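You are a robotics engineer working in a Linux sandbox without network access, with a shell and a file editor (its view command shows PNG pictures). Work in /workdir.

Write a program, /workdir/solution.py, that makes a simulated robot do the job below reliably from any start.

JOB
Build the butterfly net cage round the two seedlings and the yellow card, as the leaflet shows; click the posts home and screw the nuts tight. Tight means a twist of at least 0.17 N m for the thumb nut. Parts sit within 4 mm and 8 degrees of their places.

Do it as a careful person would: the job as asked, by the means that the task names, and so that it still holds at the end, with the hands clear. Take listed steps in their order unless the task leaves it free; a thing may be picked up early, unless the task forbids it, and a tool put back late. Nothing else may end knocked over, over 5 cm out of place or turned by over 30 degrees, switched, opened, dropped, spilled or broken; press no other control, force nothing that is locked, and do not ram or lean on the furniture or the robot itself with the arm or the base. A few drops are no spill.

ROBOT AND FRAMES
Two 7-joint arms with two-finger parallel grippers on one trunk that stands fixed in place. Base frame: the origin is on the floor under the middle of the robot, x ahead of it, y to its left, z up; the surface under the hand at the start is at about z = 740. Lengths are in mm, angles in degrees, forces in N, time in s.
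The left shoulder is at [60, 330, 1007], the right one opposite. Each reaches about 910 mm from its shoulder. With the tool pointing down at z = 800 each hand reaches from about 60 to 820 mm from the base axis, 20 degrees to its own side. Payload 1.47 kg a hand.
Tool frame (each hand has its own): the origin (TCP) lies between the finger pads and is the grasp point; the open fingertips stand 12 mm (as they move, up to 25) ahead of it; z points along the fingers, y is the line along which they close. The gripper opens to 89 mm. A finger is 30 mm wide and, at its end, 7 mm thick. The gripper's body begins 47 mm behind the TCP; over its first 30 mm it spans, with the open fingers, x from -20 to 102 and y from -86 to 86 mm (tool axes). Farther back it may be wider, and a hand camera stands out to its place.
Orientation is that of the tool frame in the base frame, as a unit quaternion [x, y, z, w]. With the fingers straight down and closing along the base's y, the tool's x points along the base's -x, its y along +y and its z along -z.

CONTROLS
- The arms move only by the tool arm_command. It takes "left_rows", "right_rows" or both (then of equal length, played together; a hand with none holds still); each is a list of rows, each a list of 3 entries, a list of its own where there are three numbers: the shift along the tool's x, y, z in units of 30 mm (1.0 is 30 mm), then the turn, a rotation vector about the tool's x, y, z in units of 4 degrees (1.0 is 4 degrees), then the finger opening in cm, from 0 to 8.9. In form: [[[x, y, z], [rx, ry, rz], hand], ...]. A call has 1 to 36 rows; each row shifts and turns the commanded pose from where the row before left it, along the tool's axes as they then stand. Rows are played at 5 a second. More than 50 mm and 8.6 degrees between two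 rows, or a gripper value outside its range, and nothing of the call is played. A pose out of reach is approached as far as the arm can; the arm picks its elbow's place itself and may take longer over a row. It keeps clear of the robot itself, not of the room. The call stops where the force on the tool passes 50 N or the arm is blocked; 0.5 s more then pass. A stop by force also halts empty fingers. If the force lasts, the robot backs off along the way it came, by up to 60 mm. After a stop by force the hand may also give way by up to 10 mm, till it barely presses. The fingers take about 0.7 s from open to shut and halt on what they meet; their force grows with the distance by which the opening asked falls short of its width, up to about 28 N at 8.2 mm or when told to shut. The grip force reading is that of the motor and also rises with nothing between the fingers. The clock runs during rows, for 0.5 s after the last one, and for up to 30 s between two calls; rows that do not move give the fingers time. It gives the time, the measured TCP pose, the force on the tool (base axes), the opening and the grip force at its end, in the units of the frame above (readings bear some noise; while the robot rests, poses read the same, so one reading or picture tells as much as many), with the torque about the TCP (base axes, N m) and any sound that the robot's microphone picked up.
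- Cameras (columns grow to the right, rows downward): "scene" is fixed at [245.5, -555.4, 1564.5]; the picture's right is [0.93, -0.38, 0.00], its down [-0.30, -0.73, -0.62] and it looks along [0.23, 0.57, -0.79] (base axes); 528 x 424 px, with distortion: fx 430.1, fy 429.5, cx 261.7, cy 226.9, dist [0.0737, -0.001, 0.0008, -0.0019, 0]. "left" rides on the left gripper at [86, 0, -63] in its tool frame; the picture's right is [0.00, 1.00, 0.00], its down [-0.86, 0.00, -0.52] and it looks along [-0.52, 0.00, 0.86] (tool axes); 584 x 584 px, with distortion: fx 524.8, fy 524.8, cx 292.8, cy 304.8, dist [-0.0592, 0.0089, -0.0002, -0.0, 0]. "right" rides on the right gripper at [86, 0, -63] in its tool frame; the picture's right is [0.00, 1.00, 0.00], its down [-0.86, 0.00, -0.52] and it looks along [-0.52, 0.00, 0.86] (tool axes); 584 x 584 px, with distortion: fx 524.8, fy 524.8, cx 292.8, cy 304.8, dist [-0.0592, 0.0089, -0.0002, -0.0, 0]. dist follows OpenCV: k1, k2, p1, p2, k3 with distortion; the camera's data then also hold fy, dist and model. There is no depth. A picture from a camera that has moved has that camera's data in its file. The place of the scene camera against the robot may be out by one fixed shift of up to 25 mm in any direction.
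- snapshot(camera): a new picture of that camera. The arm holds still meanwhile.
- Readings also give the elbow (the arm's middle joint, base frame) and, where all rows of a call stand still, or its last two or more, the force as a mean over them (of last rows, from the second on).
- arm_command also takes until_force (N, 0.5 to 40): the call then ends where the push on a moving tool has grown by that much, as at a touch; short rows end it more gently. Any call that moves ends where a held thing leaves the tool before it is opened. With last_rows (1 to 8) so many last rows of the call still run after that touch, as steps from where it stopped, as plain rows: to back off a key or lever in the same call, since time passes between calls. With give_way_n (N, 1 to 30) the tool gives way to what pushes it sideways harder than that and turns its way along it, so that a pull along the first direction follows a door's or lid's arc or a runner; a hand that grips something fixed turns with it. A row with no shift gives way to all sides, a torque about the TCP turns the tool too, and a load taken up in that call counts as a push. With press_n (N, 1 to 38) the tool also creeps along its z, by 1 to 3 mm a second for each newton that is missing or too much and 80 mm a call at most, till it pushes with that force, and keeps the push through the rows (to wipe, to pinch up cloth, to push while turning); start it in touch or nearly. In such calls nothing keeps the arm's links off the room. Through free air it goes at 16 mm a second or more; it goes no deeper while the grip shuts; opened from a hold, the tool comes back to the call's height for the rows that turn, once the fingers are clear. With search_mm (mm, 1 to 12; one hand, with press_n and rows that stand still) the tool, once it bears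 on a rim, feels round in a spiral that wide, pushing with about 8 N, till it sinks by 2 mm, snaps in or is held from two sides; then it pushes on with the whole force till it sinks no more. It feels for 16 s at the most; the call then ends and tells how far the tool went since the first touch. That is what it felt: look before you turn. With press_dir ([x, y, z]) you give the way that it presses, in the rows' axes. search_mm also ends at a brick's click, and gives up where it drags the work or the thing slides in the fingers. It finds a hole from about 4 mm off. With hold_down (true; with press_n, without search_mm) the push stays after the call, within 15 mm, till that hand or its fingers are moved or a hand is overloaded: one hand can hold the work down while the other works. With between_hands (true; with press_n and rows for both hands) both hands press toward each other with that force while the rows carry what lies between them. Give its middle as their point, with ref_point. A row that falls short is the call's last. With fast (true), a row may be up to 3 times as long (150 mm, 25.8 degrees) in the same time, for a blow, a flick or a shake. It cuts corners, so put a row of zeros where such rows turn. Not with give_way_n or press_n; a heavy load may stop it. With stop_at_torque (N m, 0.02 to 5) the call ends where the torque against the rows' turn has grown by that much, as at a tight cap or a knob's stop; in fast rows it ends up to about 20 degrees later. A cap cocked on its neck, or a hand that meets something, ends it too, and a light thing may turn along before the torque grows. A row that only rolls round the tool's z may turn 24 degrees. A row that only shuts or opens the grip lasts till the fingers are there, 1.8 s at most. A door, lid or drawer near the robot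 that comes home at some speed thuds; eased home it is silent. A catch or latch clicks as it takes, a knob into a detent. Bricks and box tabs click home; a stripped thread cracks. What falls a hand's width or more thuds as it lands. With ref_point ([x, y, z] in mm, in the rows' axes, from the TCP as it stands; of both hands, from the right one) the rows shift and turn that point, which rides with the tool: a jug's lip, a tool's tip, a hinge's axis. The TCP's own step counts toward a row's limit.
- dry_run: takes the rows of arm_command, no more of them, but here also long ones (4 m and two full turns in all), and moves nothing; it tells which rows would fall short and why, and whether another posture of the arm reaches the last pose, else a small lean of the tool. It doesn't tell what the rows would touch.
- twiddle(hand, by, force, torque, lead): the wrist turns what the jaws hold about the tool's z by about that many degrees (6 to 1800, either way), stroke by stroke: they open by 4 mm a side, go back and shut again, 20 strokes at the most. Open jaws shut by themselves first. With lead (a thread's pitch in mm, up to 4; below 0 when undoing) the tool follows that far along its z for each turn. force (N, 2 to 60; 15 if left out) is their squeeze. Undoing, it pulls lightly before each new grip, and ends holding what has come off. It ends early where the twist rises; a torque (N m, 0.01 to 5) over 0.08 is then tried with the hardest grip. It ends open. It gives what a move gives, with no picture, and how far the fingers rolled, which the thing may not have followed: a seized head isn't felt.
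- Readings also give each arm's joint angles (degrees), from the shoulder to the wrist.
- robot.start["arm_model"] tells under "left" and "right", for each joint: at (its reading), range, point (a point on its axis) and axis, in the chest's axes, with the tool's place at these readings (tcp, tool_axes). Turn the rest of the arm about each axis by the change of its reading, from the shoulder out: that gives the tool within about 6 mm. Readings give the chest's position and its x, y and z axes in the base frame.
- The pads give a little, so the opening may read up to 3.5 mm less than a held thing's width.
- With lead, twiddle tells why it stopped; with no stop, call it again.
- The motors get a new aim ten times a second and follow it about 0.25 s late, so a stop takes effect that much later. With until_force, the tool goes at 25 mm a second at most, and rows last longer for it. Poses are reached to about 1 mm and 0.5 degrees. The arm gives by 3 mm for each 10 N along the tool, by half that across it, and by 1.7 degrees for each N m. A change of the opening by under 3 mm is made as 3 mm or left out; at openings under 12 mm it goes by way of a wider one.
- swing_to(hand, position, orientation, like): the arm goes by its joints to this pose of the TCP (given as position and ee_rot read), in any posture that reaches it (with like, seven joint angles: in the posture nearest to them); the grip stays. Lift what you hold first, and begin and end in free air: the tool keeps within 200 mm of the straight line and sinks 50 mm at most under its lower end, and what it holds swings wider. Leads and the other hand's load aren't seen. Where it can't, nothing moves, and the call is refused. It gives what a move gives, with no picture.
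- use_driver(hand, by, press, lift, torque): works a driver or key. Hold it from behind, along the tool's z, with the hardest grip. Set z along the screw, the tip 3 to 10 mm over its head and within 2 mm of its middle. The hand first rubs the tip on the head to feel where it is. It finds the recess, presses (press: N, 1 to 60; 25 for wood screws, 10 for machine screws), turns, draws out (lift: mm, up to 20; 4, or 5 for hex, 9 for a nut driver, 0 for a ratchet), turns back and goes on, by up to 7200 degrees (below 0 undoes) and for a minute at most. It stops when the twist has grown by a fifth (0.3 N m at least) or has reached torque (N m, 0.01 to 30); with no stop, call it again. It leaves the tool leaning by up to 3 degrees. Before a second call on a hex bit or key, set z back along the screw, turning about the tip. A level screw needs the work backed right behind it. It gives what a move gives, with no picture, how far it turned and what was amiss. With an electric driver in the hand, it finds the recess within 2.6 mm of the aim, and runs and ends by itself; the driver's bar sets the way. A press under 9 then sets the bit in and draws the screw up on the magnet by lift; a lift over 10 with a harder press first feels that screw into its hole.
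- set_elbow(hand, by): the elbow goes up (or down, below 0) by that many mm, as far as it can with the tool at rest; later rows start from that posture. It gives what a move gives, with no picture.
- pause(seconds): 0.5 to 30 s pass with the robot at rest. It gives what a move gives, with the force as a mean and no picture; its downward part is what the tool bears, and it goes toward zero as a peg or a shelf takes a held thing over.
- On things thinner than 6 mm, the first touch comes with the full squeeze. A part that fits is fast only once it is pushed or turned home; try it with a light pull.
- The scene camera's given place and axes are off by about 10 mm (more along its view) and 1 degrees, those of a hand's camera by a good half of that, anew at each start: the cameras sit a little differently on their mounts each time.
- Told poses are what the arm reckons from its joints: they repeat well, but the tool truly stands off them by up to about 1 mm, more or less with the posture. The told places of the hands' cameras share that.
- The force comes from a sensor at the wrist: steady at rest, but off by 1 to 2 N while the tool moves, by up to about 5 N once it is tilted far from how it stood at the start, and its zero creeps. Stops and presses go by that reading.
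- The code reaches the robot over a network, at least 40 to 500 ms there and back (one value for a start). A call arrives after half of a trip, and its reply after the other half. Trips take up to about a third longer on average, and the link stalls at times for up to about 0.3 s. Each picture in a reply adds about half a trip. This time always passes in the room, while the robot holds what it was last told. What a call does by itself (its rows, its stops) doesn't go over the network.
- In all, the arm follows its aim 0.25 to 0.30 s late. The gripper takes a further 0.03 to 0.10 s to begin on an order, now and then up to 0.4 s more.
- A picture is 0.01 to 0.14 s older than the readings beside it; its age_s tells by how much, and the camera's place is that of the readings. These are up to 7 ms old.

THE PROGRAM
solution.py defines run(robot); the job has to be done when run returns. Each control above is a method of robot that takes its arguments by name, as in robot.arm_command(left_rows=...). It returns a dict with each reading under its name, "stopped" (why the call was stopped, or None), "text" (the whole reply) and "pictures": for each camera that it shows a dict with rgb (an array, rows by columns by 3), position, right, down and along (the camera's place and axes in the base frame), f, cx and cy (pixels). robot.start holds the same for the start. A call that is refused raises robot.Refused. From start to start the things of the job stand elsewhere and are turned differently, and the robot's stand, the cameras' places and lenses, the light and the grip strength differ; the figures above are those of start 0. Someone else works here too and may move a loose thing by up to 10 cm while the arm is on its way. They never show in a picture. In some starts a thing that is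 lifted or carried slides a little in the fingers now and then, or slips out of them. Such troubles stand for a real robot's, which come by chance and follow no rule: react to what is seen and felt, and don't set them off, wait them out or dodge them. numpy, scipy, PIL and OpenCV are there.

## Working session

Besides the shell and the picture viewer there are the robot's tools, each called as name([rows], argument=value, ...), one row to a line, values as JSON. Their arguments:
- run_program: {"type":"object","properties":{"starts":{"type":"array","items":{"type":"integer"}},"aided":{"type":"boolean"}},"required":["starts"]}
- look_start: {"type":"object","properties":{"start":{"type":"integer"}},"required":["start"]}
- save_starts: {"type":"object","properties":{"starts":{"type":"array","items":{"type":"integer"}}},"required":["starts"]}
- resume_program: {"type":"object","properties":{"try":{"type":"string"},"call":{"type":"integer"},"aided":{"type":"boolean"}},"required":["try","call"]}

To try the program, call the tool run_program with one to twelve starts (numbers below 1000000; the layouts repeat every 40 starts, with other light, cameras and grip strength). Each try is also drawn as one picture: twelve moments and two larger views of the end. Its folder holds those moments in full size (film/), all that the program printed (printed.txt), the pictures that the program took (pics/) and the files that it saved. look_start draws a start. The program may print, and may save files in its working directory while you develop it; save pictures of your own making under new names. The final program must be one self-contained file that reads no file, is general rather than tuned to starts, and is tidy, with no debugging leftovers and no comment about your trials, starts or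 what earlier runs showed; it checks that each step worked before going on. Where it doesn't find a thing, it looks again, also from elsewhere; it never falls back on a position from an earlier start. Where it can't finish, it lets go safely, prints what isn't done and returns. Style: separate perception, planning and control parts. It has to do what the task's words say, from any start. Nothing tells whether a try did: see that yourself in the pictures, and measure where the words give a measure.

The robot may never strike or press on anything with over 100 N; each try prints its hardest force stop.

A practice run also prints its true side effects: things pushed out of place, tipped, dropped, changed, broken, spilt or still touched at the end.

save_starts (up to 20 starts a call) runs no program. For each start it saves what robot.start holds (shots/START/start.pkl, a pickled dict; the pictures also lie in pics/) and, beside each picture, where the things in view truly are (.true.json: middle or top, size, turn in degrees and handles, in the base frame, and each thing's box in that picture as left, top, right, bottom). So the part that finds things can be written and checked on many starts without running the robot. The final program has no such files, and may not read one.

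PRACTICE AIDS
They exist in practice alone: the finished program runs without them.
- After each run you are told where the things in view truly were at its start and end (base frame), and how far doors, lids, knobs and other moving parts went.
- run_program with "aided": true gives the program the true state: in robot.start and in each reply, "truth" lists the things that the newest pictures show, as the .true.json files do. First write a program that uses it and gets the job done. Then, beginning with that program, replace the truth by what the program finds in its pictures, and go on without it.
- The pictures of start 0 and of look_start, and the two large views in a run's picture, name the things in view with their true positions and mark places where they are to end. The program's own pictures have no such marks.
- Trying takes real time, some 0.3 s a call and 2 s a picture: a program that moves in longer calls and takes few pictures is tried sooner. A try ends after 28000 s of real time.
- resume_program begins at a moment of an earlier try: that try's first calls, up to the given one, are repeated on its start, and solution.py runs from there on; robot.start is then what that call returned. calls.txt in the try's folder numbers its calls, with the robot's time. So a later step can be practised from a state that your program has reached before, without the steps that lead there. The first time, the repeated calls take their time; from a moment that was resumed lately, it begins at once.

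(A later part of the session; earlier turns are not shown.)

View /workdir/runs/002_start1/pics/000_scene.png

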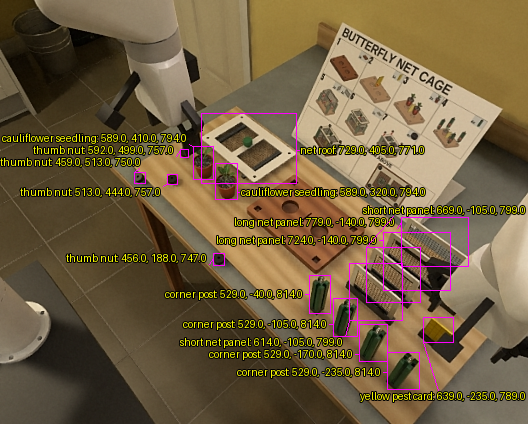

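```bash
cd /workdir; cat > tab.py <<'E'
import json,pickle
for s in range(40):
    th=json.load(open(f'shots/{s}/pics/000_scene.true.json'))['things']
    st=pickle.load(open(f'shots/{s}/start.pkl','rb'))
    print('== start',s,'L',st['left_position'],'R',st['right_position'],'scene',st['pictures']['scene']['position'],st['pictures']['scene']['rgb'].shape, st['pictures']['left']['rgb'].shape,st['pictures']['left']['f'])
    d={}
    for t in th: d.setdefault(t['name'],[]).append(t)
    for n,l in d.items():
        print('   ',n[:12].ljust(12),' | '.join('%d,%d,%d y%d%s'%(*t['centre'],t['yaw'],(' t%d'%t['tilt']) if t['tilt'] else '') for t in l), l[0]['size'])
E
python3 tab.py | head -220
```

```text
== start 0 L [442.8, 134.2, 1060.3] R [396.4, -238.5, 1062.5] scene [ 245.5 -555.4 1564.5] (424, 528, 3) (584, 584, 3) 524.8
    yellow pest  489,-385,789 y-90 [45.0, 3.0, 78.0]
    cauliflower  439,170,794 y-90 | 370,54,794 y178 [51.0, 50.0, 88.0]
    long net pan 629,-290,799 y-90 | 574,-290,799 y-90 [178.0, 4.0, 99.0]
    short net pa 519,-255,799 y-90 | 464,-255,799 y-90 [108.0, 4.0, 99.0]
    net roof     579,255,771 y-90 [218.0, 148.0, 25.0]
    corner post  379,-190,814 y-90 | 379,-255,814 y-90 | 379,-320,814 y-90 | 379,-385,814 y-90 [22.0, 22.0, 127.0]
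    thumb nut    348,418,751 y-13 t56 | 394,392,757 y-23 | 342,187,757 y1 [25.0, 25.0, 15.0]
    cage base    514,-20,759 y-90 [230.0, 160.0, 18.0]
== start 1 L [453.0, 250.1, 1082.0] R [565.2, -264.3, 998.4] scene [ 181.4 -274.  1581.8] (424, 528, 3) (584, 584, 3) 524.8
    yellow pest  639,-235,789 y-90 [45.0, 3.0, 78.0]
    cauliflower  589,320,794 y-90 | 589,410,794 y-50 [51.0, 50.0, 88.0]
    long net pan 779,-140,799 y-90 | 724,-140,799 y-90 [178.0, 4.0, 99.0]
    short net pa 669,-105,799 y-90 | 614,-105,799 y-90 [108.0, 4.0, 99.0]
    net roof     729,405,771 y-90 [218.0, 148.0, 25.0]
    corner post  529,-40,814 y-90 | 529,-105,814 y-90 | 529,-170,814 y-90 | 529,-235,814 y-90 [22.0, 22.0, 127.0]
    thumb nut    513,444,757 y-8 | 459,513,750 y51 t21 | 592,499,757 y8 | 456,188,747 y-133 [25.0, 25.0, 15.0]
== start 2 L [447.1, 118.4, 998.8] R [389.9, -249.2, 1076.3] scene [ 322.5  756.7 1433.4] (424, 528, 3) (584, 584, 3) 524.8
    yellow pest  539,-385,789 y-90 [45.0, 3.0, 78.0]
    cauliflower  489,170,794 y-90 | 436,-39,794 y-97 [51.0, 50.0, 88.0]
    long net pan 679,-290,799 y-90 | 624,-290,799 y-90 [178.0, 4.0, 99.0]
    short net pa 569,-255,799 y-90 | 514,-255,799 y-90 [108.0, 4.0, 99.0]
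    net roof     629,255,771 y-90 [218.0, 148.0, 25.0]
    corner post  429,-190,814 y-90 | 429,-255,814 y-90 | 429,-320,814 y-90 | 429,-385,814 y-90 [22.0, 22.0, 127.0]
    thumb nut    429,404,757 y-87 | 479,323,757 y12 | 465,260,757 y131 | 485,425,752 y-180 t90 [25.0, 25.0, 15.0]
== start 3 L [552.9, 331.7, 1003.4] R [443.2, -132.8, 1038.5] scene [ 242.4 -846.2 1575.6] (424, 528, 3) (584, 584, 3) 524.8
    yellow pest  639,-235,789 y-90 [45.0, 3.0, 78.0]
    cauliflower  611,296,794 y76 | 522,246,794 y-77 [51.0, 50.0, 88.0]
    long net pan 779,-140,799 y-90 | 724,-140,799 y-90 [178.0, 4.0, 99.0]
    short net pa 669,-105,799 y-90 | 614,-105,799 y-90 [108.0, 4.0, 99.0]
    net roof     729,405,771 y-90 [218.0, 148.0, 25.0]
    corner post  529,-40,814 y-90 | 529,-105,814 y-90 | 529,-170,814 y-90 | 529,-235,814 y-90 [22.0, 22.0, 127.0]
    thumb nut    554,529,757 y68 | 470,347,757 y178 | 454,228,747 y-9 | 570,409,757 y39 [25.0, 25.0, 15.0]
== start 4 L [452.5, 97.1, 1002.0] R [500.9, -426.0, 1012.6] scene [ 406.3  737.4 1334.8] (424, 528, 3) (584, 584, 3) 524.8
    yellow pest  639,-385,789 y-90 [45.0, 3.0, 78.0]
    cauliflower  589,170,794 y-90 | 494,395,794 y-90 [51.0, 50.0, 88.0]
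    long net pan 779,-290,799 y-90 | 724,-290,799 y-90 [178.0, 4.0, 99.0]
    short net pa 669,-255,799 y-90 | 614,-255,799 y-90 [108.0, 4.0, 99.0]
    net roof     729,255,771 y-90 [218.0, 148.0, 25.0]
    corner post  529,-190,814 y-90 | 529,-255,814 y-90 | 529,-320,814 y-90 | 529,-385,814 y-90 [22.0, 22.0, 127.0]
    thumb nut    528,-81,757 y-153 | 524,102,757 y86 | 602,346,757 y-60 | 498,163,757 y-157 [25.0, 25.0, 15.0]
== start 5 L [469.8, 238.6, 996.6] R [437.6, -151.9, 1064.9] scene [ 263.9  779.5 1447.9] (424, 528, 3) (584, 584, 3) 524.8
    yellow pest  639,-235,789 y-90 [45.0, 3.0, 78.0]
    cauliflower  542,240,794 y-177 | 472,225,794 y-175 [51.0, 50.0, 88.0]
    long net pan 779,-140,799 y-90 | 724,-140,799 y-90 [178.0, 4.0, 99.0]
    short net pa 669,-105,799 y-90 | 614,-105,799 y-90 [108.0, 4.0, 99.0]
    net roof     729,405,771 y-90 [218.0, 148.0, 25.0]
    corner post  529,-40,814 y-90 | 529,-105,814 y-90 | 529,-170,814 y-90 | 529,-235,814 y-90 [22.0, 22.0, 127.0]
    thumb nut    522,2,757 y40 | 473,131,757 y29 | 629,331,757 y-3 | 549,552,757 y33 [25.0, 25.0, 15.0]
== start 6 L [462.7, 23.0, 1052.5] R [392.8, -350.5, 1068.9] scene [ 184.3  719.3 1339.9] (424, 528, 3) (584, 584, 3) 524.8
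    yellow pest  539,-385,789 y-90 [45.0, 3.0, 78.0]
    cauliflower  456,173,794 y27 | 507,289,794 y-7 [51.0, 50.0, 88.0]
    long net pan 679,-290,799 y-90 | 624,-290,799 y-90 [178.0, 4.0, 99.0]
    short net pa 569,-255,799 y-90 | 514,-255,799 y-90 [108.0, 4.0, 99.0]
    net roof     629,255,771 y-90 [218.0, 148.0, 25.0]
    corner post  429,-190,814 y-90 | 429,-255,814 y-90 | 429,-320,814 y-90 | 429,-385,814 y-90 [22.0, 22.0, 127.0]
    thumb nut    384,19,757 y-6 | 409,347,757 y-167 | 391,397,757 y-179 | 370,101,757 y-11 [25.0, 25.0, 15.0]
== start 7 L [389.3, -36.0, 1073.5] R [455.4, -472.7, 1024.0] scene [  82.8  575.9 1343.8] (424, 528, 3) (584, 584, 3) 524.8
    yellow pest  489,-435,789 y-90 [45.0, 3.0, 78.0]
    cauliflower  439,120,794 y-90 | 398,189,794 y-172 [51.0, 50.0, 88.0]
    long net pan 629,-340,799 y-90 | 574,-340,799 y-90 [178.0, 4.0, 99.0]
    short net pa 519,-305,799 y-90 | 464,-305,799 y-90 [108.0, 4.0, 99.0]
    net roof     579,205,771 y-90 [218.0, 148.0, 25.0]
    corner post  379,-240,814 y-90 | 379,-305,814 y-90 | 379,-370,814 y-90 | 379,-435,814 y-90 [22.0, 22.0, 127.0]
    thumb nut    374,131,757 y69 | 325,48,757 y-166 | 308,180,750 y-19 t22 | 360,-34,757 y154 [25.0, 25.0, 15.0]
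== start 8 L [376.2, 108.8, 1091.4] R [425.4, -321.6, 1012.9] scene [ 173.7 -139.9 1723.7] (424, 528, 3) (584, 584, 3) 524.8
    yellow pest  439,-285,789 y-90 [45.0, 3.0, 78.0]
    cauliflower  389,270,794 y-90 | 327,480,794 y-5 [51.0, 50.0, 88.0]
    long net pan 579,-190,799 y-90 | 524,-190,799 y-90 [178.0, 4.0, 99.0]
    short net pa 469,-155,799 y-90 | 414,-155,799 y-90 [108.0, 4.0, 99.0]
    net roof     529,355,771 y-90 [218.0, 148.0, 25.0]
    corner post  329,-90,814 y-90 | 329,-155,814 y-90 | 329,-220,814 y-90 | 329,-285,814 y-90 [22.0, 22.0, 127.0]
    thumb nut    346,-23,757 y-101 | 387,411,757 y118 | 360,326,757 y-171 | 250,206,747 y59 [25.0, 25.0, 15.0]
== start 9 L [382.2, 85.7, 1056.3] R [412.8, -210.9, 1040.7] scene [  61.3  649.6 1393. ] (424, 528, 3) (584, 584, 3) 524.8
    yellow pest  539,-335,789 y-90 [45.0, 3.0, 78.0]
    cauliflower  445,63,794 y90 | 459,263,794 y46 [51.0, 50.0, 88.0]
    long net pan 679,-240,799 y-90 | 624,-240,799 y-90 [178.0, 4.0, 99.0]
    short net pa 569,-205,799 y-90 | 514,-205,799 y-90 [108.0, 4.0, 99.0]
    net roof     629,305,771 y-90 [218.0, 148.0, 25.0]
    corner post  429,-140,814 y-90 | 429,-205,814 y-90 | 429,-270,814 y-90 | 429,-335,814 y-90 [22.0, 22.0, 127.0]
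    thumb nut    688,89,757 y-135 | 412,331,757 y28 | 345,57,752 y-95 t90 | 436,446,757 y-23 [25.0, 25.0, 15.0]
== start 10 L [435.8, 154.1, 1032.2] R [460.1, -299.4, 1021.2] scene [ 354.8  850.  1378.4] (424, 528, 3) (584, 584, 3) 524.8
    yellow pest  639,-335,789 y-90 [45.0, 3.0, 78.0]
    cauliflower  596,201,794 y76 | 596,504,764 y-41 t80 [51.0, 50.0, 88.0]
    long net pan 779,-240,799 y-90 | 724,-240,799 y-90 [178.0, 4.0, 99.0]
    short net pa 669,-205,799 y-90 | 614,-205,799 y-90 [108.0, 4.0, 99.0]
    net roof     729,305,771 y-90 [218.0, 148.0, 25.0]
    corner post  529,-140,814 y-90 | 529,-205,814 y-90 | 529,-270,814 y-90 | 529,-335,814 y-90 [22.0, 22.0, 127.0]
    thumb nut    529,312,757 y118 | 776,165,757 y-21 | 603,355,757 y-174 | 471,65,757 y34 [25.0, 25.0, 15.0]
== start 11 L [456.7, 74.2, 1035.9] R [398.0, -235.3, 1038.8] scene [ 132.3 -723.5 1837.6] (424, 528, 3) (584, 584, 3) 524.8
    yellow pest  639,-385,789 y-90 [45.0, 3.0, 78.0]
    cauliflower  589,170,794 y-90 [51.0, 50.0, 88.0]
    long net pan 779,-290,799 y-90 | 724,-290,799 y-90 [178.0, 4.0, 99.0]
    short net pa 669,-255,799 y-90 | 614,-255,799 y-90 [108.0, 4.0, 99.0]
    net roof     729,255,771 y-90 [218.0, 148.0, 25.0]
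    corner post  529,-190,814 y-90 | 529,-255,814 y-90 | 529,-320,814 y-90 | 529,-385,814 y-90 [22.0, 22.0, 127.0]
    thumb nut    457,88,750 y82 t20 | 485,132,757 y-177 | 471,28,757 y153 | 524,407,757 y169 [25.0, 25.0, 15.0]
    cage base    664,-20,759 y-90 [230.0, 160.0, 18.0]
== start 12 L [429.2, 173.2, 1048.1] R [424.9, -184.1, 1026.7] scene [ 206.7  772.1 1338.2] (424, 528, 3) (584, 584, 3) 524.8
    yellow pest  589,-285,789 y-90 [45.0, 3.0, 78.0]
    cauliflower  539,270,794 y-90 | 441,81,794 y-98 [51.0, 50.0, 88.0]
    long net pan 729,-190,799 y-90 | 674,-190,799 y-90 [178.0, 4.0, 99.0]
    short net pa 619,-155,799 y-90 | 564,-155,799 y-90 [108.0, 4.0, 99.0]
    net roof     679,355,771 y-90 [218.0, 148.0, 25.0]
    corner post  479,-90,814 y-90 | 479,-155,814 y-90 | 479,-220,814 y-90 | 479,-285,814 y-90 [22.0, 22.0, 127.0]
    thumb nut    404,209,752 y-94 t90 | 402,395,752 y-90 t90 | 503,348,757 y-114 | 575,427,757 y-125 [25.0, 25.0, 15.0]
== start 13 L [525.7, -31.3, 993.7] R [431.1, -474.6, 1077.0] scene [ 149.9  665.4 1373.8] (424, 528, 3) (584, 584, 3) 524.8
    yellow pest  539,-435,789 y-90 [45.0, 3.0, 78.0]
    cauliflower  480,109,794 y-80 | 407,228,794 y-126 [51.0, 50.0, 88.0]
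    long net pan 679,-340,799 y-90 | 624,-340,799 y-90 [178.0, 4.0, 99.0]
    short net pa 569,-305,799 y-90 | 514,-305,799 y-90 [108.0, 4.0, 99.0]
    net roof     629,205,771 y-90 [218.0, 148.0, 25.0]
    corner post  429,-240,814 y-90 | 429,-305,814 y-90 | 429,-370,814 y-90 | 429,-435,814 y-90 [22.0, 22.0, 127.0]
    thumb nut    359,-44,750 y-9 t44 | 411,333,757 y-83 | 481,374,750 y0 t44 | 360,66,751 y-42 t55 [25.0, 25.0, 15.0]
== start 14 L [446.2, 257.7, 1076.1] R [425.2, -183.1, 1064.1] scene [ 145.2  868.5 1398.9] (424, 528, 3) (584, 584, 3) 524.8
    yellow pest  489,-285,789 y-90 [45.0, 3.0, 78.0]
    cauliflower  452,250,794 y-135 | 337,96,794 y-131 [51.0, 50.0, 88.0]
    long net pan 629,-190,799 y-90 | 574,-190,799 y-90 [178.0, 4.0, 99.0]
    short net pa 519,-155,799 y-90 | 464,-155,799 y-90 [108.0, 4.0, 99.0]
    net roof     579,355,771 y-90 [218.0, 148.0, 25.0]
    corner post  379,-90,814 y-90 | 379,-155,814 y-90 | 379,-220,814 y-90 | 379,-285,814 y-90 [22.0, 22.0, 127.0]
    thumb nut    342,508,757 y32 | 465,368,757 y75 | 338,251,757 y26 | 454,444,757 y-45 [25.0, 25.0, 15.0]
== start 15 L [446.8, 122.0, 1007.8] R [426.7, -180.8, 1069.9] scene [ 141.5  714.8 1480. ] (424, 528, 3) (584, 584, 3) 524.8
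    yellow pest  439,-285,789 y-90 [45.0, 3.0, 78.0]
    cauliflower  389,270,794 y-90 | 332,107,794 y-141 [51.0, 50.0, 88.0]
    long net pan 579,-190,799 y-90 | 524,-190,799 y-90 [178.0, 4.0, 99.0]
    short net pa 469,-155,799 y-90 | 414,-155,799 y-90 [108.0, 4.0, 99.0]
    net roof     529,355,771 y-90 [218.0, 148.0, 25.0]
    corner post  329,-90,814 y-90 | 329,-155,814 y-90 | 329,-220,814 y-90 | 329,-285,814 y-90 [22.0, 22.0, 127.0]
    thumb nut    293,-4,757 y146 | 258,216,750 y106 t22 | 283,390,757 y-13 | 316,476,757 y40 [25.0, 25.0, 15.0]
== start 16 L [385.0, 68.4, 1073.4] R [454.8, -344.5, 1023.9] scene [ 104.6  654.  1429.6] (424, 528, 3) (584, 584, 3) 524.8
    yellow pest  489,-335,789 y-90 [45.0, 3.0, 78.0]
    cauliflower  444,190,794 y171 | 360,22,794 y-48 [51.0, 50.0, 88.0]
    long net pan 629,-240,799 y-90 | 574,-240,799 y-90 [178.0, 4.0, 99.0]
    short net pa 519,-205,799 y-90 | 464,-205,799 y-90 [108.0, 4.0, 99.0]
    net roof     579,305,771 y-90 [218.0, 148.0, 25.0]
    corner post  379,-140,814 y-90 | 379,-205,814 y-90 | 379,-270,814 y-90 | 379,-335,814 y-90 [22.0, 22.0, 127.0]
    thumb nut    370,-55,757 y-177 | 470,423,757 y-79 | 306,280,752 y-91 t90 | 412,372,757 y12 [25.0, 25.0, 15.0]
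== start 17 L [451.8, 100.4, 1006.8] R [442.0, -313.5, 1017.5] scene [ 242.7  202.9 1753.7] (424, 528, 3) (584, 584, 3) 524.8
    yellow pest  539,-385,789 y-90 [45.0, 3.0, 78.0]
    cauliflower  489,170,794 y-90 | 405,409,794 y-138 [51.0, 50.0, 88.0]
    long net pan 679,-290,799 y-90 | 624,-290,799 y-90 [178.0, 4.0, 99.0]
    short net pa 569,-255,799 y-90 | 514,-255,799 y-90 [108.0, 4.0, 99.0]
    net roof     629,255,771 y-90 [218.0, 148.0, 25.0]
    corner post  429,-190,814 y-90 | 429,-255,814 y-90 | 429,-320,814 y-90 | 429,-385,814 y-90 [22.0, 22.0, 127.0]
    thumb nut    486,418,752 y-154 t53 | 478,259,757 y-146 | 421,104,757 y12 | 383,171,757 y158 [25.0, 25.0, 15.0]
== start 18 L [396.0, 238.4, 1083.6] R [362.0, -149.0, 1094.9] scene [ 204.1  855.  1373.1] (424, 528, 3) (584, 584, 3) 524.8
    yellow pest  489,-235,789 y-90 [45.0, 3.0, 78.0]
    cauliflower  439,320,794 y-90 | 461,513,794 y92 [51.0, 50.0, 88.0]
    long net pan 629,-140,799 y-90 | 574,-140,799 y-90 [178.0, 4.0, 99.0]
    short net pa 519,-105,799 y-90 | 464,-105,799 y-90 [108.0, 4.0, 99.0]
    net roof     579,405,771 y-90 [218.0, 148.0, 25.0]
    corner post  379,-40,814 y-90 | 379,-105,814 y-90 | 379,-170,814 y-90 | 379,-235,814 y-90 [22.0, 22.0, 127.0]
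    thumb nut    322,279,757 y-88 | 418,427,757 y-169 | 309,427,750 y89 t21 | 362,347,757 y59 [25.0, 25.0, 15.0]
== start 19 L [434.5, 161.6, 1065.3] R [391.9, -247.5, 1100.3] scene [  61.  1421.8 1702.2] (424, 528, 3) (584, 584, 3) 524.8
    yellow pest  639,-335,789 y-90 [45.0, 3.0, 78.0]
    cauliflower  558,200,794 y-36 | 527,451,794 y-63 [51.0, 50.0, 88.0]
    long net pan 779,-240,799 y-90 | 724,-240,799 y-90 [178.0, 4.0, 99.0]
    short net pa 669,-205,799 y-90 | 614,-205,799 y-90 [108.0, 4.0, 99.0]
    net roof     729,305,771 y-90 [218.0, 148.0, 25.0]
    corner post  529,-140,814 y-90 | 529,-205,814 y-90 | 529,-270,814 y-90 | 529,-335,814 y-90 [22.0, 22.0, 127.0]
    thumb nut    476,198,757 y-76 | 502,313,757 y-85 | 474,94,757 y-121 | 595,388,757 y156 [25.0, 25.0, 15.0]
== start 20 L [417.0, 200.5, 1033.6] R [423.8, -185.0, 1084.1] scene [ 116.8 -924.3 2102.7] (424, 528, 3) (584, 584, 3) 524.8
    yellow pest  589,-285,789 y-90 [45.0, 3.0, 78.0]
    cauliflower  539,270,794 y-90 | 452,458,794 y34 [51.0, 50.0, 88.0]
    long net pan 729,-190,799 y-90 | 674,-190,799 y-90 [178.0, 4.0, 99.0]
    short net pa 619,-155,799 y-90 | 564,-155,799 y-90 [108.0, 4.0, 99.0]
    net roof     679,355,771 y-90 [218.0, 148.0, 25.0]
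    corner post  479,-90,814 y-90 | 479,-155,814 y-90 | 479,-220,814 y-90 | 479,-285,814 y-90 [22.0, 22.0, 127.0]
    thumb nut    492,362,757 y-25 | 431,310,757 y57 | 479,193,757 y-103 | 559,501,757 y-29 [25.0, 25.0, 15.0]
== start 21 L [375.0, 113.7, 1078.4] R [353.0, -169.2, 1095.8] scene [  61.9  -33.8 1728.6] (424, 528, 3) (584, 584, 3) 524.8
    yellow pest  489,-285,789 y-90 [45.0, 3.0, 78.0]
    cauliflower  432,239,794 y-75 | 451,384,794 y17 [51.0, 50.0, 88.0]
    long net pan 629,-190,799 y-90 | 574,-190,799 y-90 [178.0, 4.0, 99.0]
    short net pa 519,-155,799 y-90 | 464,-155,799 y-90 [108.0, 4.0, 99.0]
    net roof     579,355,771 y-90 [218.0, 148.0, 25.0]
    corner post  379,-90,814 y-90 | 379,-155,814 y-90 | 379,-220,814 y-90 | 379,-285,814 y-90 [22.0, 22.0, 127.0]
    thumb nut    321,340,757 y109 | 469,487,757 y127 | 323,209,757 y-150 | 397,304,757 y62 [25.0, 25.0, 15.0]
== start 22 L [501.6, 92.8, 999.5] R [424.2, -315.8, 1036.3] scene [ 247.6 -778.8 1361.8] (424, 528, 3) (584, 584, 3) 524.8
    yellow pest  489,-435,789 y-90 [45.0, 3.0, 78.0]
    cauliflower  446,107,794 y78 | 353,-87,794 y-12 [51.0, 50.0, 88.0]
    long net pan 629,-340,799 y-90 | 574,-340,799 y-90 [178.0, 4.0, 99.0]
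    short net pa 519,-305,799 y-90 | 464,-305,799 y-90 [108.0, 4.0, 99.0]
    net roof     579,205,771 y-90 [218.0, 148.0, 25.0]
    corner post  379,-240,814 y-90 | 379,-305,814 y-90 | 379,-370,814 y-90 | 379,-435,814 y-90 [22.0, 22.0, 127.0]
    thumb nut    408,216,757 y-156 | 359,283,757 y71 | 381,38,757 y156 | 331,331,757 y-170 [25.0, 25.0, 15.0]
== start 23 L [494.4, 103.4, 1048.2] R [436.1, -247.0, 1063.3] scene [ 201.4  639.3 1348.9] (424, 528, 3) (584, 584, 3) 524.8
    yellow pest  639,-385,789 y-90 [45.0, 3.0, 78.0]
    cauliflower  589,170,794 y-90 | 568,281,794 y-175 [51.0, 50.0, 88.0]
    long net pan 779,-290,799 y-90 | 724,-290,799 y-90 [178.0, 4.0, 99.0]
    short net pa 669,-255,799 y-90 | 614,-255,799 y-90 [108.0, 4.0, 99.0]
    net roof     729,255,771 y-90 [218.0, 148.0, 25.0]
    corner post  529,-190,814 y-90 | 529,-255,814 y-90 | 529,-320,814 y-90 | 529,-385,814 y-90 [22.0, 22.0, 127.0]
    thumb nut    508,50,757 y42 | 487,373,757 y-89 | 455,122,747 y102 | 487,251,757 y21 [25.0, 25.0, 15.0]
== start 24 L [377.1, 104.8, 1084.5] R [396.9, -238.3, 1092.1] scene [ 198.   831.8 1364.2] (424, 528, 3) (584, 584, 3) 524.8
    yellow pest  539,-285,789 y-90 [45.0, 3.0, 78.0]
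    cauliflower  489,270,794 y-90 | 381,395,794 y176 [51.0, 50.0, 88.0]
    long net pan 679,-190,799 y-90 | 624,-190,799 y-90 [178.0, 4.0, 99.0]
    short net pa 569,-155,799 y-90 | 514,-155,799 y-90 [108.0, 4.0, 99.0]
    net roof     629,355,771 y-90 [218.0, 148.0, 25.0]
    corner post  429,-90,814 y-90 | 429,-155,814 y-90 | 429,-220,814 y-90 | 429,-285,814 y-90 [22.0, 22.0, 127.0]
    thumb nut    371,60,757 y10 | 388,163,757 y-14 | 415,507,757 y-151 | 488,471,757 y-179 [25.0, 25.0, 15.0]
== start 25 L [377.6, 100.7, 1092.5] R [433.8, -229.9, 1033.9] scene [ 394.2  725.8 1456.6] (424, 528, 3) (584, 584, 3) 524.8
    yellow pest  589,-335,789 y-90 [45.0, 3.0, 78.0]
    cauliflower  539,220,794 y-90 | 529,440,794 y7 [51.0, 50.0, 88.0]
    long net pan 729,-240,799 y-90 | 674,-240,799 y-90 [178.0, 4.0, 99.0]
    short net pa 619,-205,799 y-90 | 564,-205,799 y-90 [108.0, 4.0, 99.0]
    net roof     679,305,771 y-90 [218.0, 148.0, 25.0]
    corner post  479,-140,814 y-90 | 479,-205,814 y-90 | 479,-270,814 y-90 | 479,-335,814 y-90 [22.0, 22.0, 127.0]
    thumb nut    555,337,757 y91 | 410,224,751 y-107 t57 | 568,275,757 y75 | 442,354,757 y87 [25.0, 25.0, 15.0]
== start 26 L [436.3, 155.0, 1029.9] R [436.0, -155.5, 1017.8] scene [ 145.2 -767.9 1208.5] (424, 528, 3) (584, 584, 3) 524.8
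    yellow pest  439,-335,789 y-90 [45.0, 3.0, 78.0]
    cauliflower  389,220,794 y-90 | 389,310,794 y-50 [51.0, 50.0, 88.0]
    long net pan 579,-240,799 y-90 | 524,-240,799 y-90 [178.0, 4.0, 99.0]
    short net pa 469,-205,799 y-90 | 414,-205,799 y-90 [108.0, 4.0, 99.0]
    net roof     529,305,771 y-90 [218.0, 148.0, 25.0]
    corner post  329,-140,814 y-90 | 329,-205,814 y-90 | 329,-270,814 y-90 | 329,-335,814 y-90 [22.0, 22.0, 127.0]
    thumb nut    329,486,752 y-175 t90 | 307,-7,757 y41 | 299,147,757 y-99 | 276,381,757 y93 [25.0, 25.0, 15.0]
== start 27 L [409.6, 214.5, 1079.3] R [439.2, -145.8, 1046.2] scene [ 169.1  853.9 1445.9] (424, 528, 3) (584, 584, 3) 524.8
    yellow pest  539,-285,789 y-90 [45.0, 3.0, 78.0]Exception ignored on flushing sys.stdout:
BrokenPipeError: [Errno 32] Broken pipe
```

```bash
cd /workdir; cat > tab2.py <<'E'
import json,pickle
import numpy as np
for s in range(40):
    th=json.load(open(f'shots/{s}/pics/000_scene.true.json'))['things']
    d={}
    for t in th: d.setdefault(t['name'],[]).append(t)
    c=np.array(d['yellow pest card'][0]['centre'])+[25,365,0]
    f=lambda l:' | '.join('%4d,%4d,%d%s'%(t['centre'][0]-c[0],t['centre'][1]-c[1],t['centre'][2],(' t%d'%t['tilt']) if t['tilt'] else '') for t in l)
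    print(s,'base',c[:2],'B' if 'cage base' in d else '-','seed',f(d['cauliflower seedling']),' nuts',f(d.get('thumb nut',[])), [t['yaw'] for t in d['corner post']+d['long net panel']+d['net roof'] if t['yaw']!=-90], [ (t['centre'][0]-c[0],t['centre'][1]-c[1],t['yaw']) for t in d.get('cage base',[])])
E
python3 tab2.py | sed 's/np.float64//g'
```

```text
0 base [514. -20.] B seed  -75, 190,794 | -144,  74,794  nuts -166, 438,751 t56 | -120, 412,757 | -172, 207,757 [] [((0.0), (0.0), -90.0)]
1 base [664. 130.] - seed  -75, 190,794 |  -75, 280,794  nuts -151, 314,757 | -205, 383,750 t21 |  -72, 369,757 | -208,  58,747 [] []
2 base [564. -20.] - seed  -75, 190,794 | -128, -19,794  nuts -135, 424,757 |  -85, 343,757 |  -99, 280,757 |  -79, 445,752 t90 [] []
3 base [664. 130.] - seed  -53, 166,794 | -142, 116,794  nuts -110, 399,757 | -194, 217,757 | -210,  98,747 |  -94, 279,757 [] []
4 base [664. -20.] - seed  -75, 190,794 | -170, 415,794  nuts -136, -61,757 | -140, 122,757 |  -62, 366,757 | -166, 183,757 [] []
5 base [664. 130.] - seed -122, 110,794 | -192,  95,794  nuts -142,-128,757 | -191,   1,757 |  -35, 201,757 | -115, 422,757 [] []
6 base [564. -20.] - seed -108, 193,794 |  -57, 309,794  nuts -180,  39,757 | -155, 367,757 | -173, 417,757 | -194, 121,757 [] []
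7 base [514. -70.] - seed  -75, 190,794 | -116, 259,794  nuts -140, 201,757 | -189, 118,757 | -206, 250,750 t22 | -154,  36,757 [] []
8 base [464.  80.] - seed  -75, 190,794 | -137, 400,794  nuts -118,-103,757 |  -77, 331,757 | -104, 246,757 | -214, 126,747 [] []
9 base [564.  30.] - seed -119,  33,794 | -105, 233,794  nuts  124,  59,757 | -152, 301,757 | -219,  27,752 t90 | -128, 416,757 [] []
10 base [664.  30.] - seed  -68, 171,794 |  -68, 474,764 t80  nuts -135, 282,757 |  112, 135,757 |  -61, 325,757 | -193,  35,757 [] []
11 base [664. -20.] B seed  -75, 190,794  nuts -207, 108,750 t20 | -179, 152,757 | -193,  48,757 | -140, 427,757 [] [((0.0), (0.0), -90.0)]
12 base [614.  80.] - seed  -75, 190,794 | -173,   1,794  nuts -210, 129,752 t90 | -212, 315,752 t90 | -111, 268,757 |  -39, 347,757 [] []
13 base [564. -70.] - seed  -84, 179,794 | -157, 298,794  nuts -205,  26,750 t44 | -153, 403,757 |  -83, 444,750 t44 | -204, 136,751 t55 [] []
14 base [514.  80.] - seed  -62, 170,794 | -177,  16,794  nuts -172, 428,757 |  -49, 288,757 | -176, 171,757 |  -60, 364,757 [] []
15 base [464.  80.] - seed  -75, 190,794 | -132,  27,794  nuts -171, -84,757 | -206, 136,750 t22 | -181, 310,757 | -148, 396,757 [] []
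16 base [514.  30.] - seed  -70, 160,794 | -154,  -8,794  nuts -144, -85,757 |  -44, 393,757 | -208, 250,752 t90 | -102, 342,757 [] []
17 base [564. -20.] - seed  -75, 190,794 | -159, 429,794  nuts  -78, 438,752 t53 |  -86, 279,757 | -143, 124,757 | -181, 191,757 [] []
18 base [514. 130.] - seed  -75, 190,794 |  -53, 383,794  nuts -192, 149,757 |  -96, 297,757 | -205, 297,750 t21 | -152, 217,757 [] []
19 base [664.  30.] - seed -106, 170,794 | -137, 421,794  nuts -188, 168,757 | -162, 283,757 | -190,  64,757 |  -69, 358,757 [] []
20 base [614.  80.] - seed  -75, 190,794 | -162, 378,794  nuts -122, 282,757 | -183, 230,757 | -135, 113,757 |  -55, 421,757 [] []
21 base [514.  80.] - seed  -82, 159,794 |  -63, 304,794  nuts -193, 260,757 |  -45, 407,757 | -191, 129,757 | -117, 224,757 [] []
22 base [514. -70.] - seed  -68, 177,794 | -161, -17,794  nuts -106, 286,757 | -155, 353,757 | -133, 108,757 | -183, 401,757 [] []
23 base [664. -20.] - seed  -75, 190,794 |  -96, 301,794  nuts -156,  70,757 | -177, 393,757 | -209, 142,747 | -177, 271,757 [] []
24 base [564.  80.] - seed  -75, 190,794 | -183, 315,794  nuts -193, -20,757 | -176,  83,757 | -149, 427,757 |  -76, 391,757 [] []
25 base [614.  30.] - seed  -75, 190,794 |  -85, 410,794  nuts  -59, 307,757 | -204, 194,751 t57 |  -46, 245,757 | -172, 324,757 [] []
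26 base [464.  30.] - seed  -75, 190,794 |  -75, 280,794  nuts -135, 456,752 t90 | -157, -37,757 | -165, 117,757 | -188, 351,757 [] []
27 base [564.  80.] - seed  -50, 167,794 | -122, 475,763 t80  nuts -179, 149,757 | -176,  98,757 | -159, 350,757 | -158, 445,752 t90 [] []
28 base [464.  80.] - seed  -75, 190,794 | -151, 207,794  nuts -205, 301,750 t22 | -173,  44,757 | -205, 121,750 t22 | -121, 408,757 [] []
29 base [514. -20.] - seed  -75, 190,794 | -179, 485,764 t80  nuts -192, 191,757 | -181,  69,757 |  -53, 402,757 | -182, 316,757 [] []
30 base [464.  30.] - seed -118, 187,794 | -121, 325,794  nuts -190,  84,757 | -204, 308,751 t50 | -142, 428,757 | -184, 218,757 [] []
31 base [664.  30.] - seed  -56, 187,794 | -146, 330,794  nuts -145,  68,757 |  -87, 389,757 | -191, 194,757 | -132, 438,752 t60 [] []
32 base [614. -70.] - seed  -70, 164,794 | -132, -27,794  nuts -210, -16,752 t90 | -166, -98,757 | -133,  65,757 | -169, 419,757 [] []
33 base [564.  30.] - seed  -75, 190,794 |  -90, 421,794  nuts -144, 240,757 | -148, 118,757 | -154, -11,757 |  -36, 274,757 [] []
34 base [664.  30.] - seed  -75, 190,794 | -140,  90,794  nuts -161, 217,757 |  -76, 389,757 | -205, 408,750 t22 | -208, 172,747 [] []
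35 base [514. -70.] - seed  -75, 190,794 | -160, 220,794  nuts -189, 129,757 |  -46, 397,757 | -162, 367,757 | -148, 444,747 [] []
36 base [664. -70.] - seed  -59, 167,794 | -191, 112,794  nuts  120,  77,757 |  -63, 387,757 | -211, 373,752 t90 | -162, 241,757 [] []
37 base [614. -70.] - seed  -62, 165,794 | -194, 224,794  nuts -206, 109,750 t22 | -165, 403,757 | -157, 119,757 | -205, 327,750 t21 [] []
38 base [514. -20.] - seed  -75, 190,794 | -165, 487,764 t80  nuts -169, -12,757 | -130, 369,757 |  -96, 280,757 | -177, 102,757 [] []
39 base [514. -20.] - seed -122, 165,794 |  -74, 316,794  nuts -174, -14,757 | -176, 367,757 | -183, 419,757 |  -60, 398,757 [] []
```

```bash
cd /workdir; cat > mont.py <<'E'
import sys,cv2,numpy as np
def montage(ims,cols,scale=1.0):
    ims=[cv2.resize(i,None,fx=scale,fy=scale,interpolation=cv2.INTER_AREA if scale<1 else cv2.INTER_CUBIC) if scale!=1 else i for i in ims]
    h=max(i.shape[0] for i in ims); w=max(i.shape[1] for i in ims)
    rows=(len(ims)+cols-1)//cols
    o=np.zeros((rows*h,cols*w,3),np.uint8)
    for k,i in enumerate(ims):
        o[(k//cols)*h:(k//cols)*h+i.shape[0],(k%cols)*w:(k%cols)*w+i.shape[1]]=i
    return o
if __name__=='__main__':
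    out,cols,scale=sys.argv[1],int(sys.argv[2]),float(sys.argv[3])
    ims=[]
    for f in sys.argv[4:]:
        i=cv2.imread(f); cv2.putText(i,f[-32:],(3,14),0,0.45,(0,255,255),1); ims.append(i)
    cv2.imwrite(out,montage(ims,cols,scale))
E
mkdir -p v; python3 mont.py v/m.png 4 0.9 $(for s in 2 4 6 8 10 12 13 17 19 20 21 26; do echo shots/$s/pics/000_scene.png; done)
```

```text
(no output)
```

View /workdir/v/m.png

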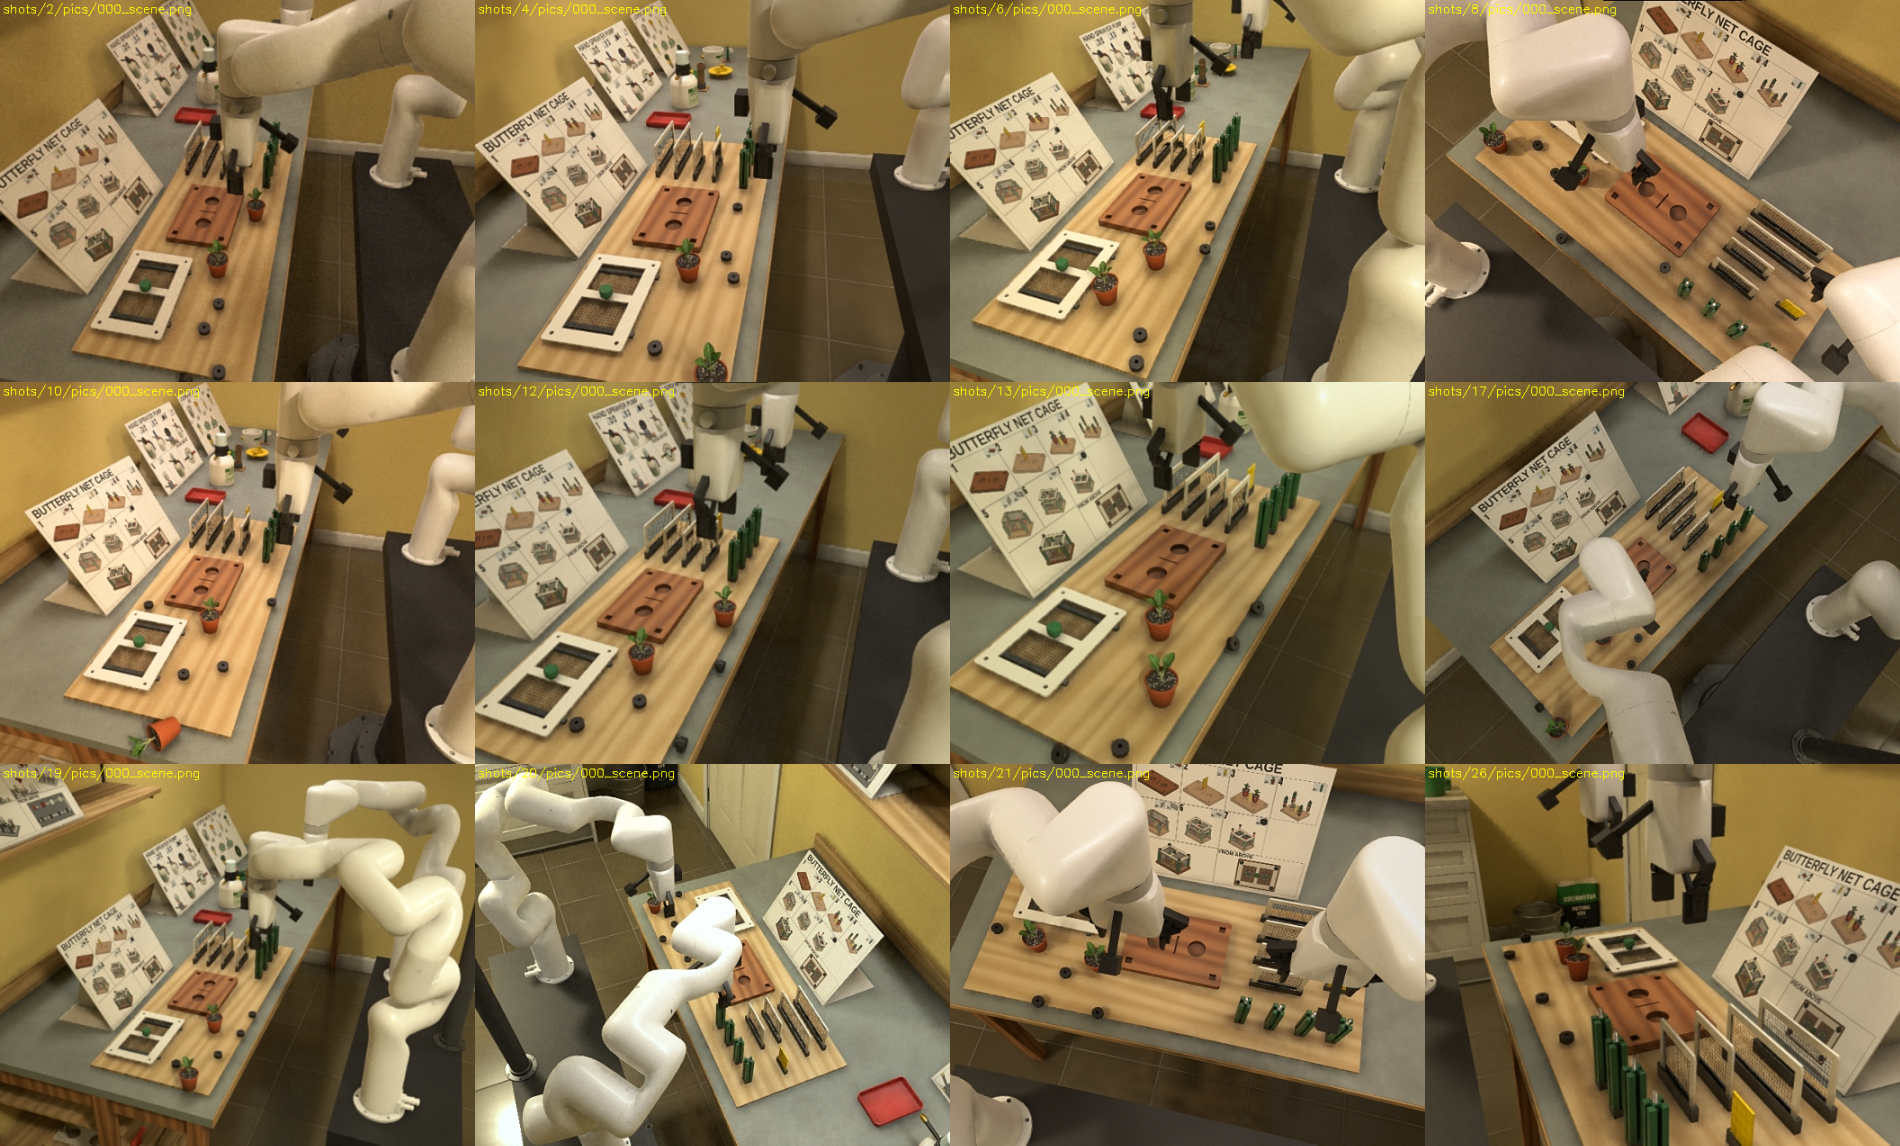

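```bash
cd /workdir; cat > lib0.py <<'E'
import numpy as np, cv2, time
from scipy.spatial.transform import Rotation as Rot
DOWN=np.array([[-1.,0,0],[0,1,0],[0,0,-1]])
def Rz(a): return Rot.from_euler('z',a,degrees=True).as_matrix()
def Ry(a): return Rot.from_euler('y',a,degrees=True).as_matrix()
def Rx(a): return Rot.from_euler('x',a,degrees=True).as_matrix()
CAM=np.array([86.,0,-63]); ALONG=np.array([-0.5155,0,0.8569])
class B:
    def __init__(s,robot):
        s.r=robot; s.last=robot.start; s.grip={'left':8.9,'right':8.9}
    def pose(s,h):
        return np.array(s.last[h+'_position'],float),Rot.from_quat(s.last[h+'_ee_rot']).as_matrix()
    def rows(s,h,p,R,g=None,step=45,ang=8):
        p0,R0=s.pose(h); p=np.array(p,float)
        R=R0 if R is None else R
        rv=Rot.from_matrix(R0.T@R).as_rotvec()
        n=int(max(1,np.ceil(np.linalg.norm(p-p0)/step),np.ceil(np.degrees(np.linalg.norm(rv))/ang)))
        if g is not None: s.grip[h]=g/10
        out=[];Rc=R0
        for i in range(n):
            out.append([list(Rc.T@(p-p0)/n/30),list(np.degrees(rv)/n/4),s.grip[h]])
            Rc=Rc@Rot.from_rotvec(rv/n).as_matrix()
        return out
    def move(s,h,p,R=None,g=None,step=45,ang=8,hold=0,**kw):
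        rows=s.rows(h,p,R,g,step,ang)+[[[0,0,0],[0,0,0],s.grip[h]]]*hold
        for i in range(0,len(rows),36):
            t=time.time()
            s.last=s.r.arm_command(**{h+'_rows':rows[i:i+36]},**kw)
            print(h,'->',np.round(p,1),'at',s.last[h+'_position'],'F',s.last[h+'_force'],'w',s.last[h+'_grip_width'],s.last[h+'_grip_force'],'stop',s.last['stopped'],list(s.last.get('pictures',{})),'t',s.last['t'],'%.1f'%(time.time()-t))
        return s.last
    def look(s,h,target,dist,R,name):
        p=np.array(target)-R@ALONG*dist-R@CAM
        s.move(h,p,R,hold=1)
        return s.snap(h,name)
    def snap(s,c,name):
        r=s.r.snapshot(camera=c); pic=r['pictures'][c]
        cv2.imwrite(name+'.png',pic['rgb'][:,:,::-1]); return pic
E
cat lib0.py > solution.py; cat >> solution.py <<'E'
def run(robot):
    b=B(robot)
    b.move('right',[396,-300,1062],DOWN,hold=1)
    print(b.last['text'])
    b.move('left',[442,300,1060],DOWN)
    b.move('right',[560,-20,1060],DOWN)
    R=Ry(-15)@DOWN
    for i,(x,y,z,d) in enumerate([(800,-20,880,380),(780,-120,850,260),(780,60,850,260),(840,-120,930,260),(840,60,930,260)]):
        b.look('right',[x,y,z],d,R,'leaf%d'%i)
    print(b.last['text'])
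    print(b.last.keys())
E
```

```text
(no output)
```

run_program(starts=[0], aided=true)

```text
start 0: the program ran to its end; ended at 15 s after 13 calls; force stops 0; side effects: none; picture: runs/004_start0/film.png
truly, at the start (base frame, mm): yellow pest card middle [489.0, -385.0, 789.0], turned -90.0 degrees; cauliflower seedling middle [439.0, 170.0, 794.0], turned -90.0 degrees; cauliflower seedling middle [370.0, 54.0, 794.0], turned 178.0 degrees; long net panel middle [629.0, -290.0, 799.0], turned -90.0 degrees; long net panel middle [574.0, -290.0, 799.0], turned -90.0 degrees; short net panel middle [519.0, -255.0, 799.0], turned -90.0 degrees; short net panel middle [464.0, -255.0, 799.0], turned -90.0 degrees; net roof middle [579.0, 255.0, 771.0], turned -90.0 degrees; corner post middle [379.0, -190.0, 814.0], turned -90.0 degrees; corner post middle [379.0, -255.0, 814.0], turned -90.0 degrees; corner post middle [379.0, -320.0, 814.0], turned -90.0 degrees; corner post middle [379.0, -385.0, 814.0], turned -90.0 degrees; thumb nut middle [348.0, 418.0, 751.0], turned -13.0 degrees; thumb nut middle [394.0, 392.0, 757.0], turned -23.0 degrees; thumb nut middle [342.0, 187.0, 757.0], turned 1.0 degrees; cage base middle [514.0, -20.0, 759.0], turned -90.0 degrees
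truly, at the end (base frame, mm): yellow pest card middle [489.0, -385.0, 789.0], turned -90.0 degrees; cauliflower seedling middle [439.0, 170.0, 794.0], turned -90.0 degrees; cauliflower seedling middle [370.0, 54.0, 794.0], turned 178.0 degrees; long net panel middle [629.0, -290.0, 799.0], turned -90.0 degrees; long net panel middle [574.0, -290.0, 799.0], turned -90.0 degrees; short net panel middle [519.0, -255.0, 799.0], turned -90.0 degrees; short net panel middle [464.0, -255.0, 799.0], turned -90.0 degrees; net roof middle [579.0, 255.0, 771.0], turned -90.0 degrees; corner post middle [379.0, -190.0, 814.0], turned -90.0 degrees; corner post middle [379.0, -255.0, 814.0], turned -90.0 degrees; corner post middle [379.0, -320.0, 814.0], turned -90.0 degrees; corner post middle [379.0, -385.0, 814.0], turned -90.0 degrees; thumb nut middle [441.0, 369.0, 757.0], turned -46.0 degrees; thumb nut middle [348.0, 418.0, 751.0], turned -13.0 degrees; thumb nut middle [394.0, 392.0, 757.0], turned -23.0 degrees; thumb nut middle [342.0, 187.0, 757.0], turned 1.0 degrees
force: [-0.2, 0.3, -0.4]
right_moment: [-0.04, -0.03, 0.0]
right_grip_width: 88.8
right_grip_force: 0.1
right_joint angles: [70.3, -45.0, -44.3, 125.5, -29.6, 90.0, -144.5]
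right_elbow: [33.9, -512.0, 1240.8]
right joints allow a turn about the tool's z of: [360.0, -80.0]
chest position: [0.1, 0.1, 1007.3]
chest axes: [[1.0, -0.0001, 0.0], [0.0001, 1.0, 0.0], [0.0, 0.0, 1.0]]
left -> [ 442  300 1060] at [442.1, 299.2, 1059.9] F [-0.1, -0.1, -0.1] w 88.8 0.1 stop None [] t 3.5 1.3
right -> [ 560  -20 1060] at [561.0, -19.9, 1060.4] F [-0.5, 0.2, 0.3] w 88.8 0.0 stop None [] t 5.9 1.4
right -> [ 625.9  -20.  1105.2] at [625.8, -21.5, 1105.8] F [0.4, -0.1, -0.2] w 88.8 0.2 stop None [] t 7.2 1.0
right -> [ 692.2 -120.   991.9] at [692.4, -119.5, 991.8] F [-0.1, 0.0, 0.3] w 88.8 0.1 stop None [] t 9.1 1.0
right -> [692.2  60.  991.9] at [691.7, 59.7, 992.1] F [-0.5, -0.4, 0.0] w 88.8 0.1 stop None [] t 11.3 1.2
right -> [ 752.2 -120.  1071.9] at [745.3, -104.0, 1061.2] F [-0.2, -0.1, -0.2] w 88.8 0.0 stop None [] t 13.3 1.3
right -> [ 752.2   60.  1071.9] at [744.5, -100.9, 1062.0] F [0.0, -0.3, 0.1] w 88.8 0.0 stop None [] t 14.5 0.6
t: 14.5
left_position: [442.4, 299.2, 1059.9]
left_ee_rot: [0.0, 1.0, 0.0, 0.0]
left_force: [-0.2, 0.0, -0.1]
left_moment: [0.01, -0.03, -0.01]
left_grip_width: 88.8
left_grip_force: 0.0
left_joint angles: [47.7, -23.6, -35.2, 120.0, -13.5, 79.9, -162.8]
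left_elbow: [30.0, 408.0, 1293.1]
right_position: [744.5, -100.9, 1062.0]
right_ee_rot: [0.001, 0.991, 0.002, 0.131]
right_force: [0.0, -0.3, 0.1]
right_moment: [0.04, 0.0, 0.01]
right_grip_width: 88.8
right_grip_force: 0.0
right_joint angles: [27.1, 55.3, -30.7, 24.7, 22.0, 88.2, -165.8]
right_elbow: [309.1, -232.1, 1137.0]
right hand out of reach, approached as far as the arm can: row 1 (row 1: the arm is stretched; short by 39.0 mm and 0.0 degrees)
right joints allow a turn about the tool's z of: [340.0, -10.0]
chest position: [0.1, 0.1, 1007.3]
chest axes: [[1.0, 0.0, 0.0], [0.0, 1.0, 0.0], [0.0, 0.0, 1.0]]
dict_keys(['stopped', 'text', 't', 'left_position', 'left_ee_rot', 'left_force', 'left_moment', 'left_grip_width', 'left_grip_force', 'left_joint angles', 'left_elbow', 'right_position', 'right_ee_rot', 'right_force', 'right_moment', 'right_grip_width', 'right_grip_force', 'right_joint angles', 'right_elbow', 'right hand out of reach, approached as far as the arm can', "right joints allow a turn about the tool's z of", 'chest position', 'chest axes', 'truth', 'pictures'])
```

```bash
cd /workdir; ls -R runs/004_start0; cat runs/004_start0/calls.txt | cut -c1-200; python3 mont.py v/m.png 3 1.1 runs/004_start0/leaf*.png
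```

```text
runs/004_start0:
calls.txt
film
film.png
leaf0.png
leaf1.png
leaf2.png
leaf3.png
leaf4.png
pics
printed.txt
solution.py

runs/004_start0/film:
00_0s.png
01_0s.png
02_6s.png
03_6s.png
04_6s.png
05_6s.png
06_11s.png
07_11s.png
08_11s.png
09_11s.png
10_15s.png
11_15s.png

runs/004_start0/pics:
000_left.json
000_left.png
000_right.json
000_right.png
000_scene.json
000_scene.png
006_right.json
006_right.png
008_right.json
008_right.png
011_right.json
011_right.png
013_right.json
013_right.png
015_right.json
015_right.png
1 1.3 s arm_command
2 3.5 s arm_command
3 5.9 s arm_command
4 7.2 s arm_command
5 7.3 s snapshot
6 9.1 s arm_command
7 9.2 s snapshot
8 11.3 s arm_command
9 11.5 s snapshot
10 13.3 s arm_command
11 13.5 s snapshot
12 14.5 s arm_command
13 14.7 s snapshot
```

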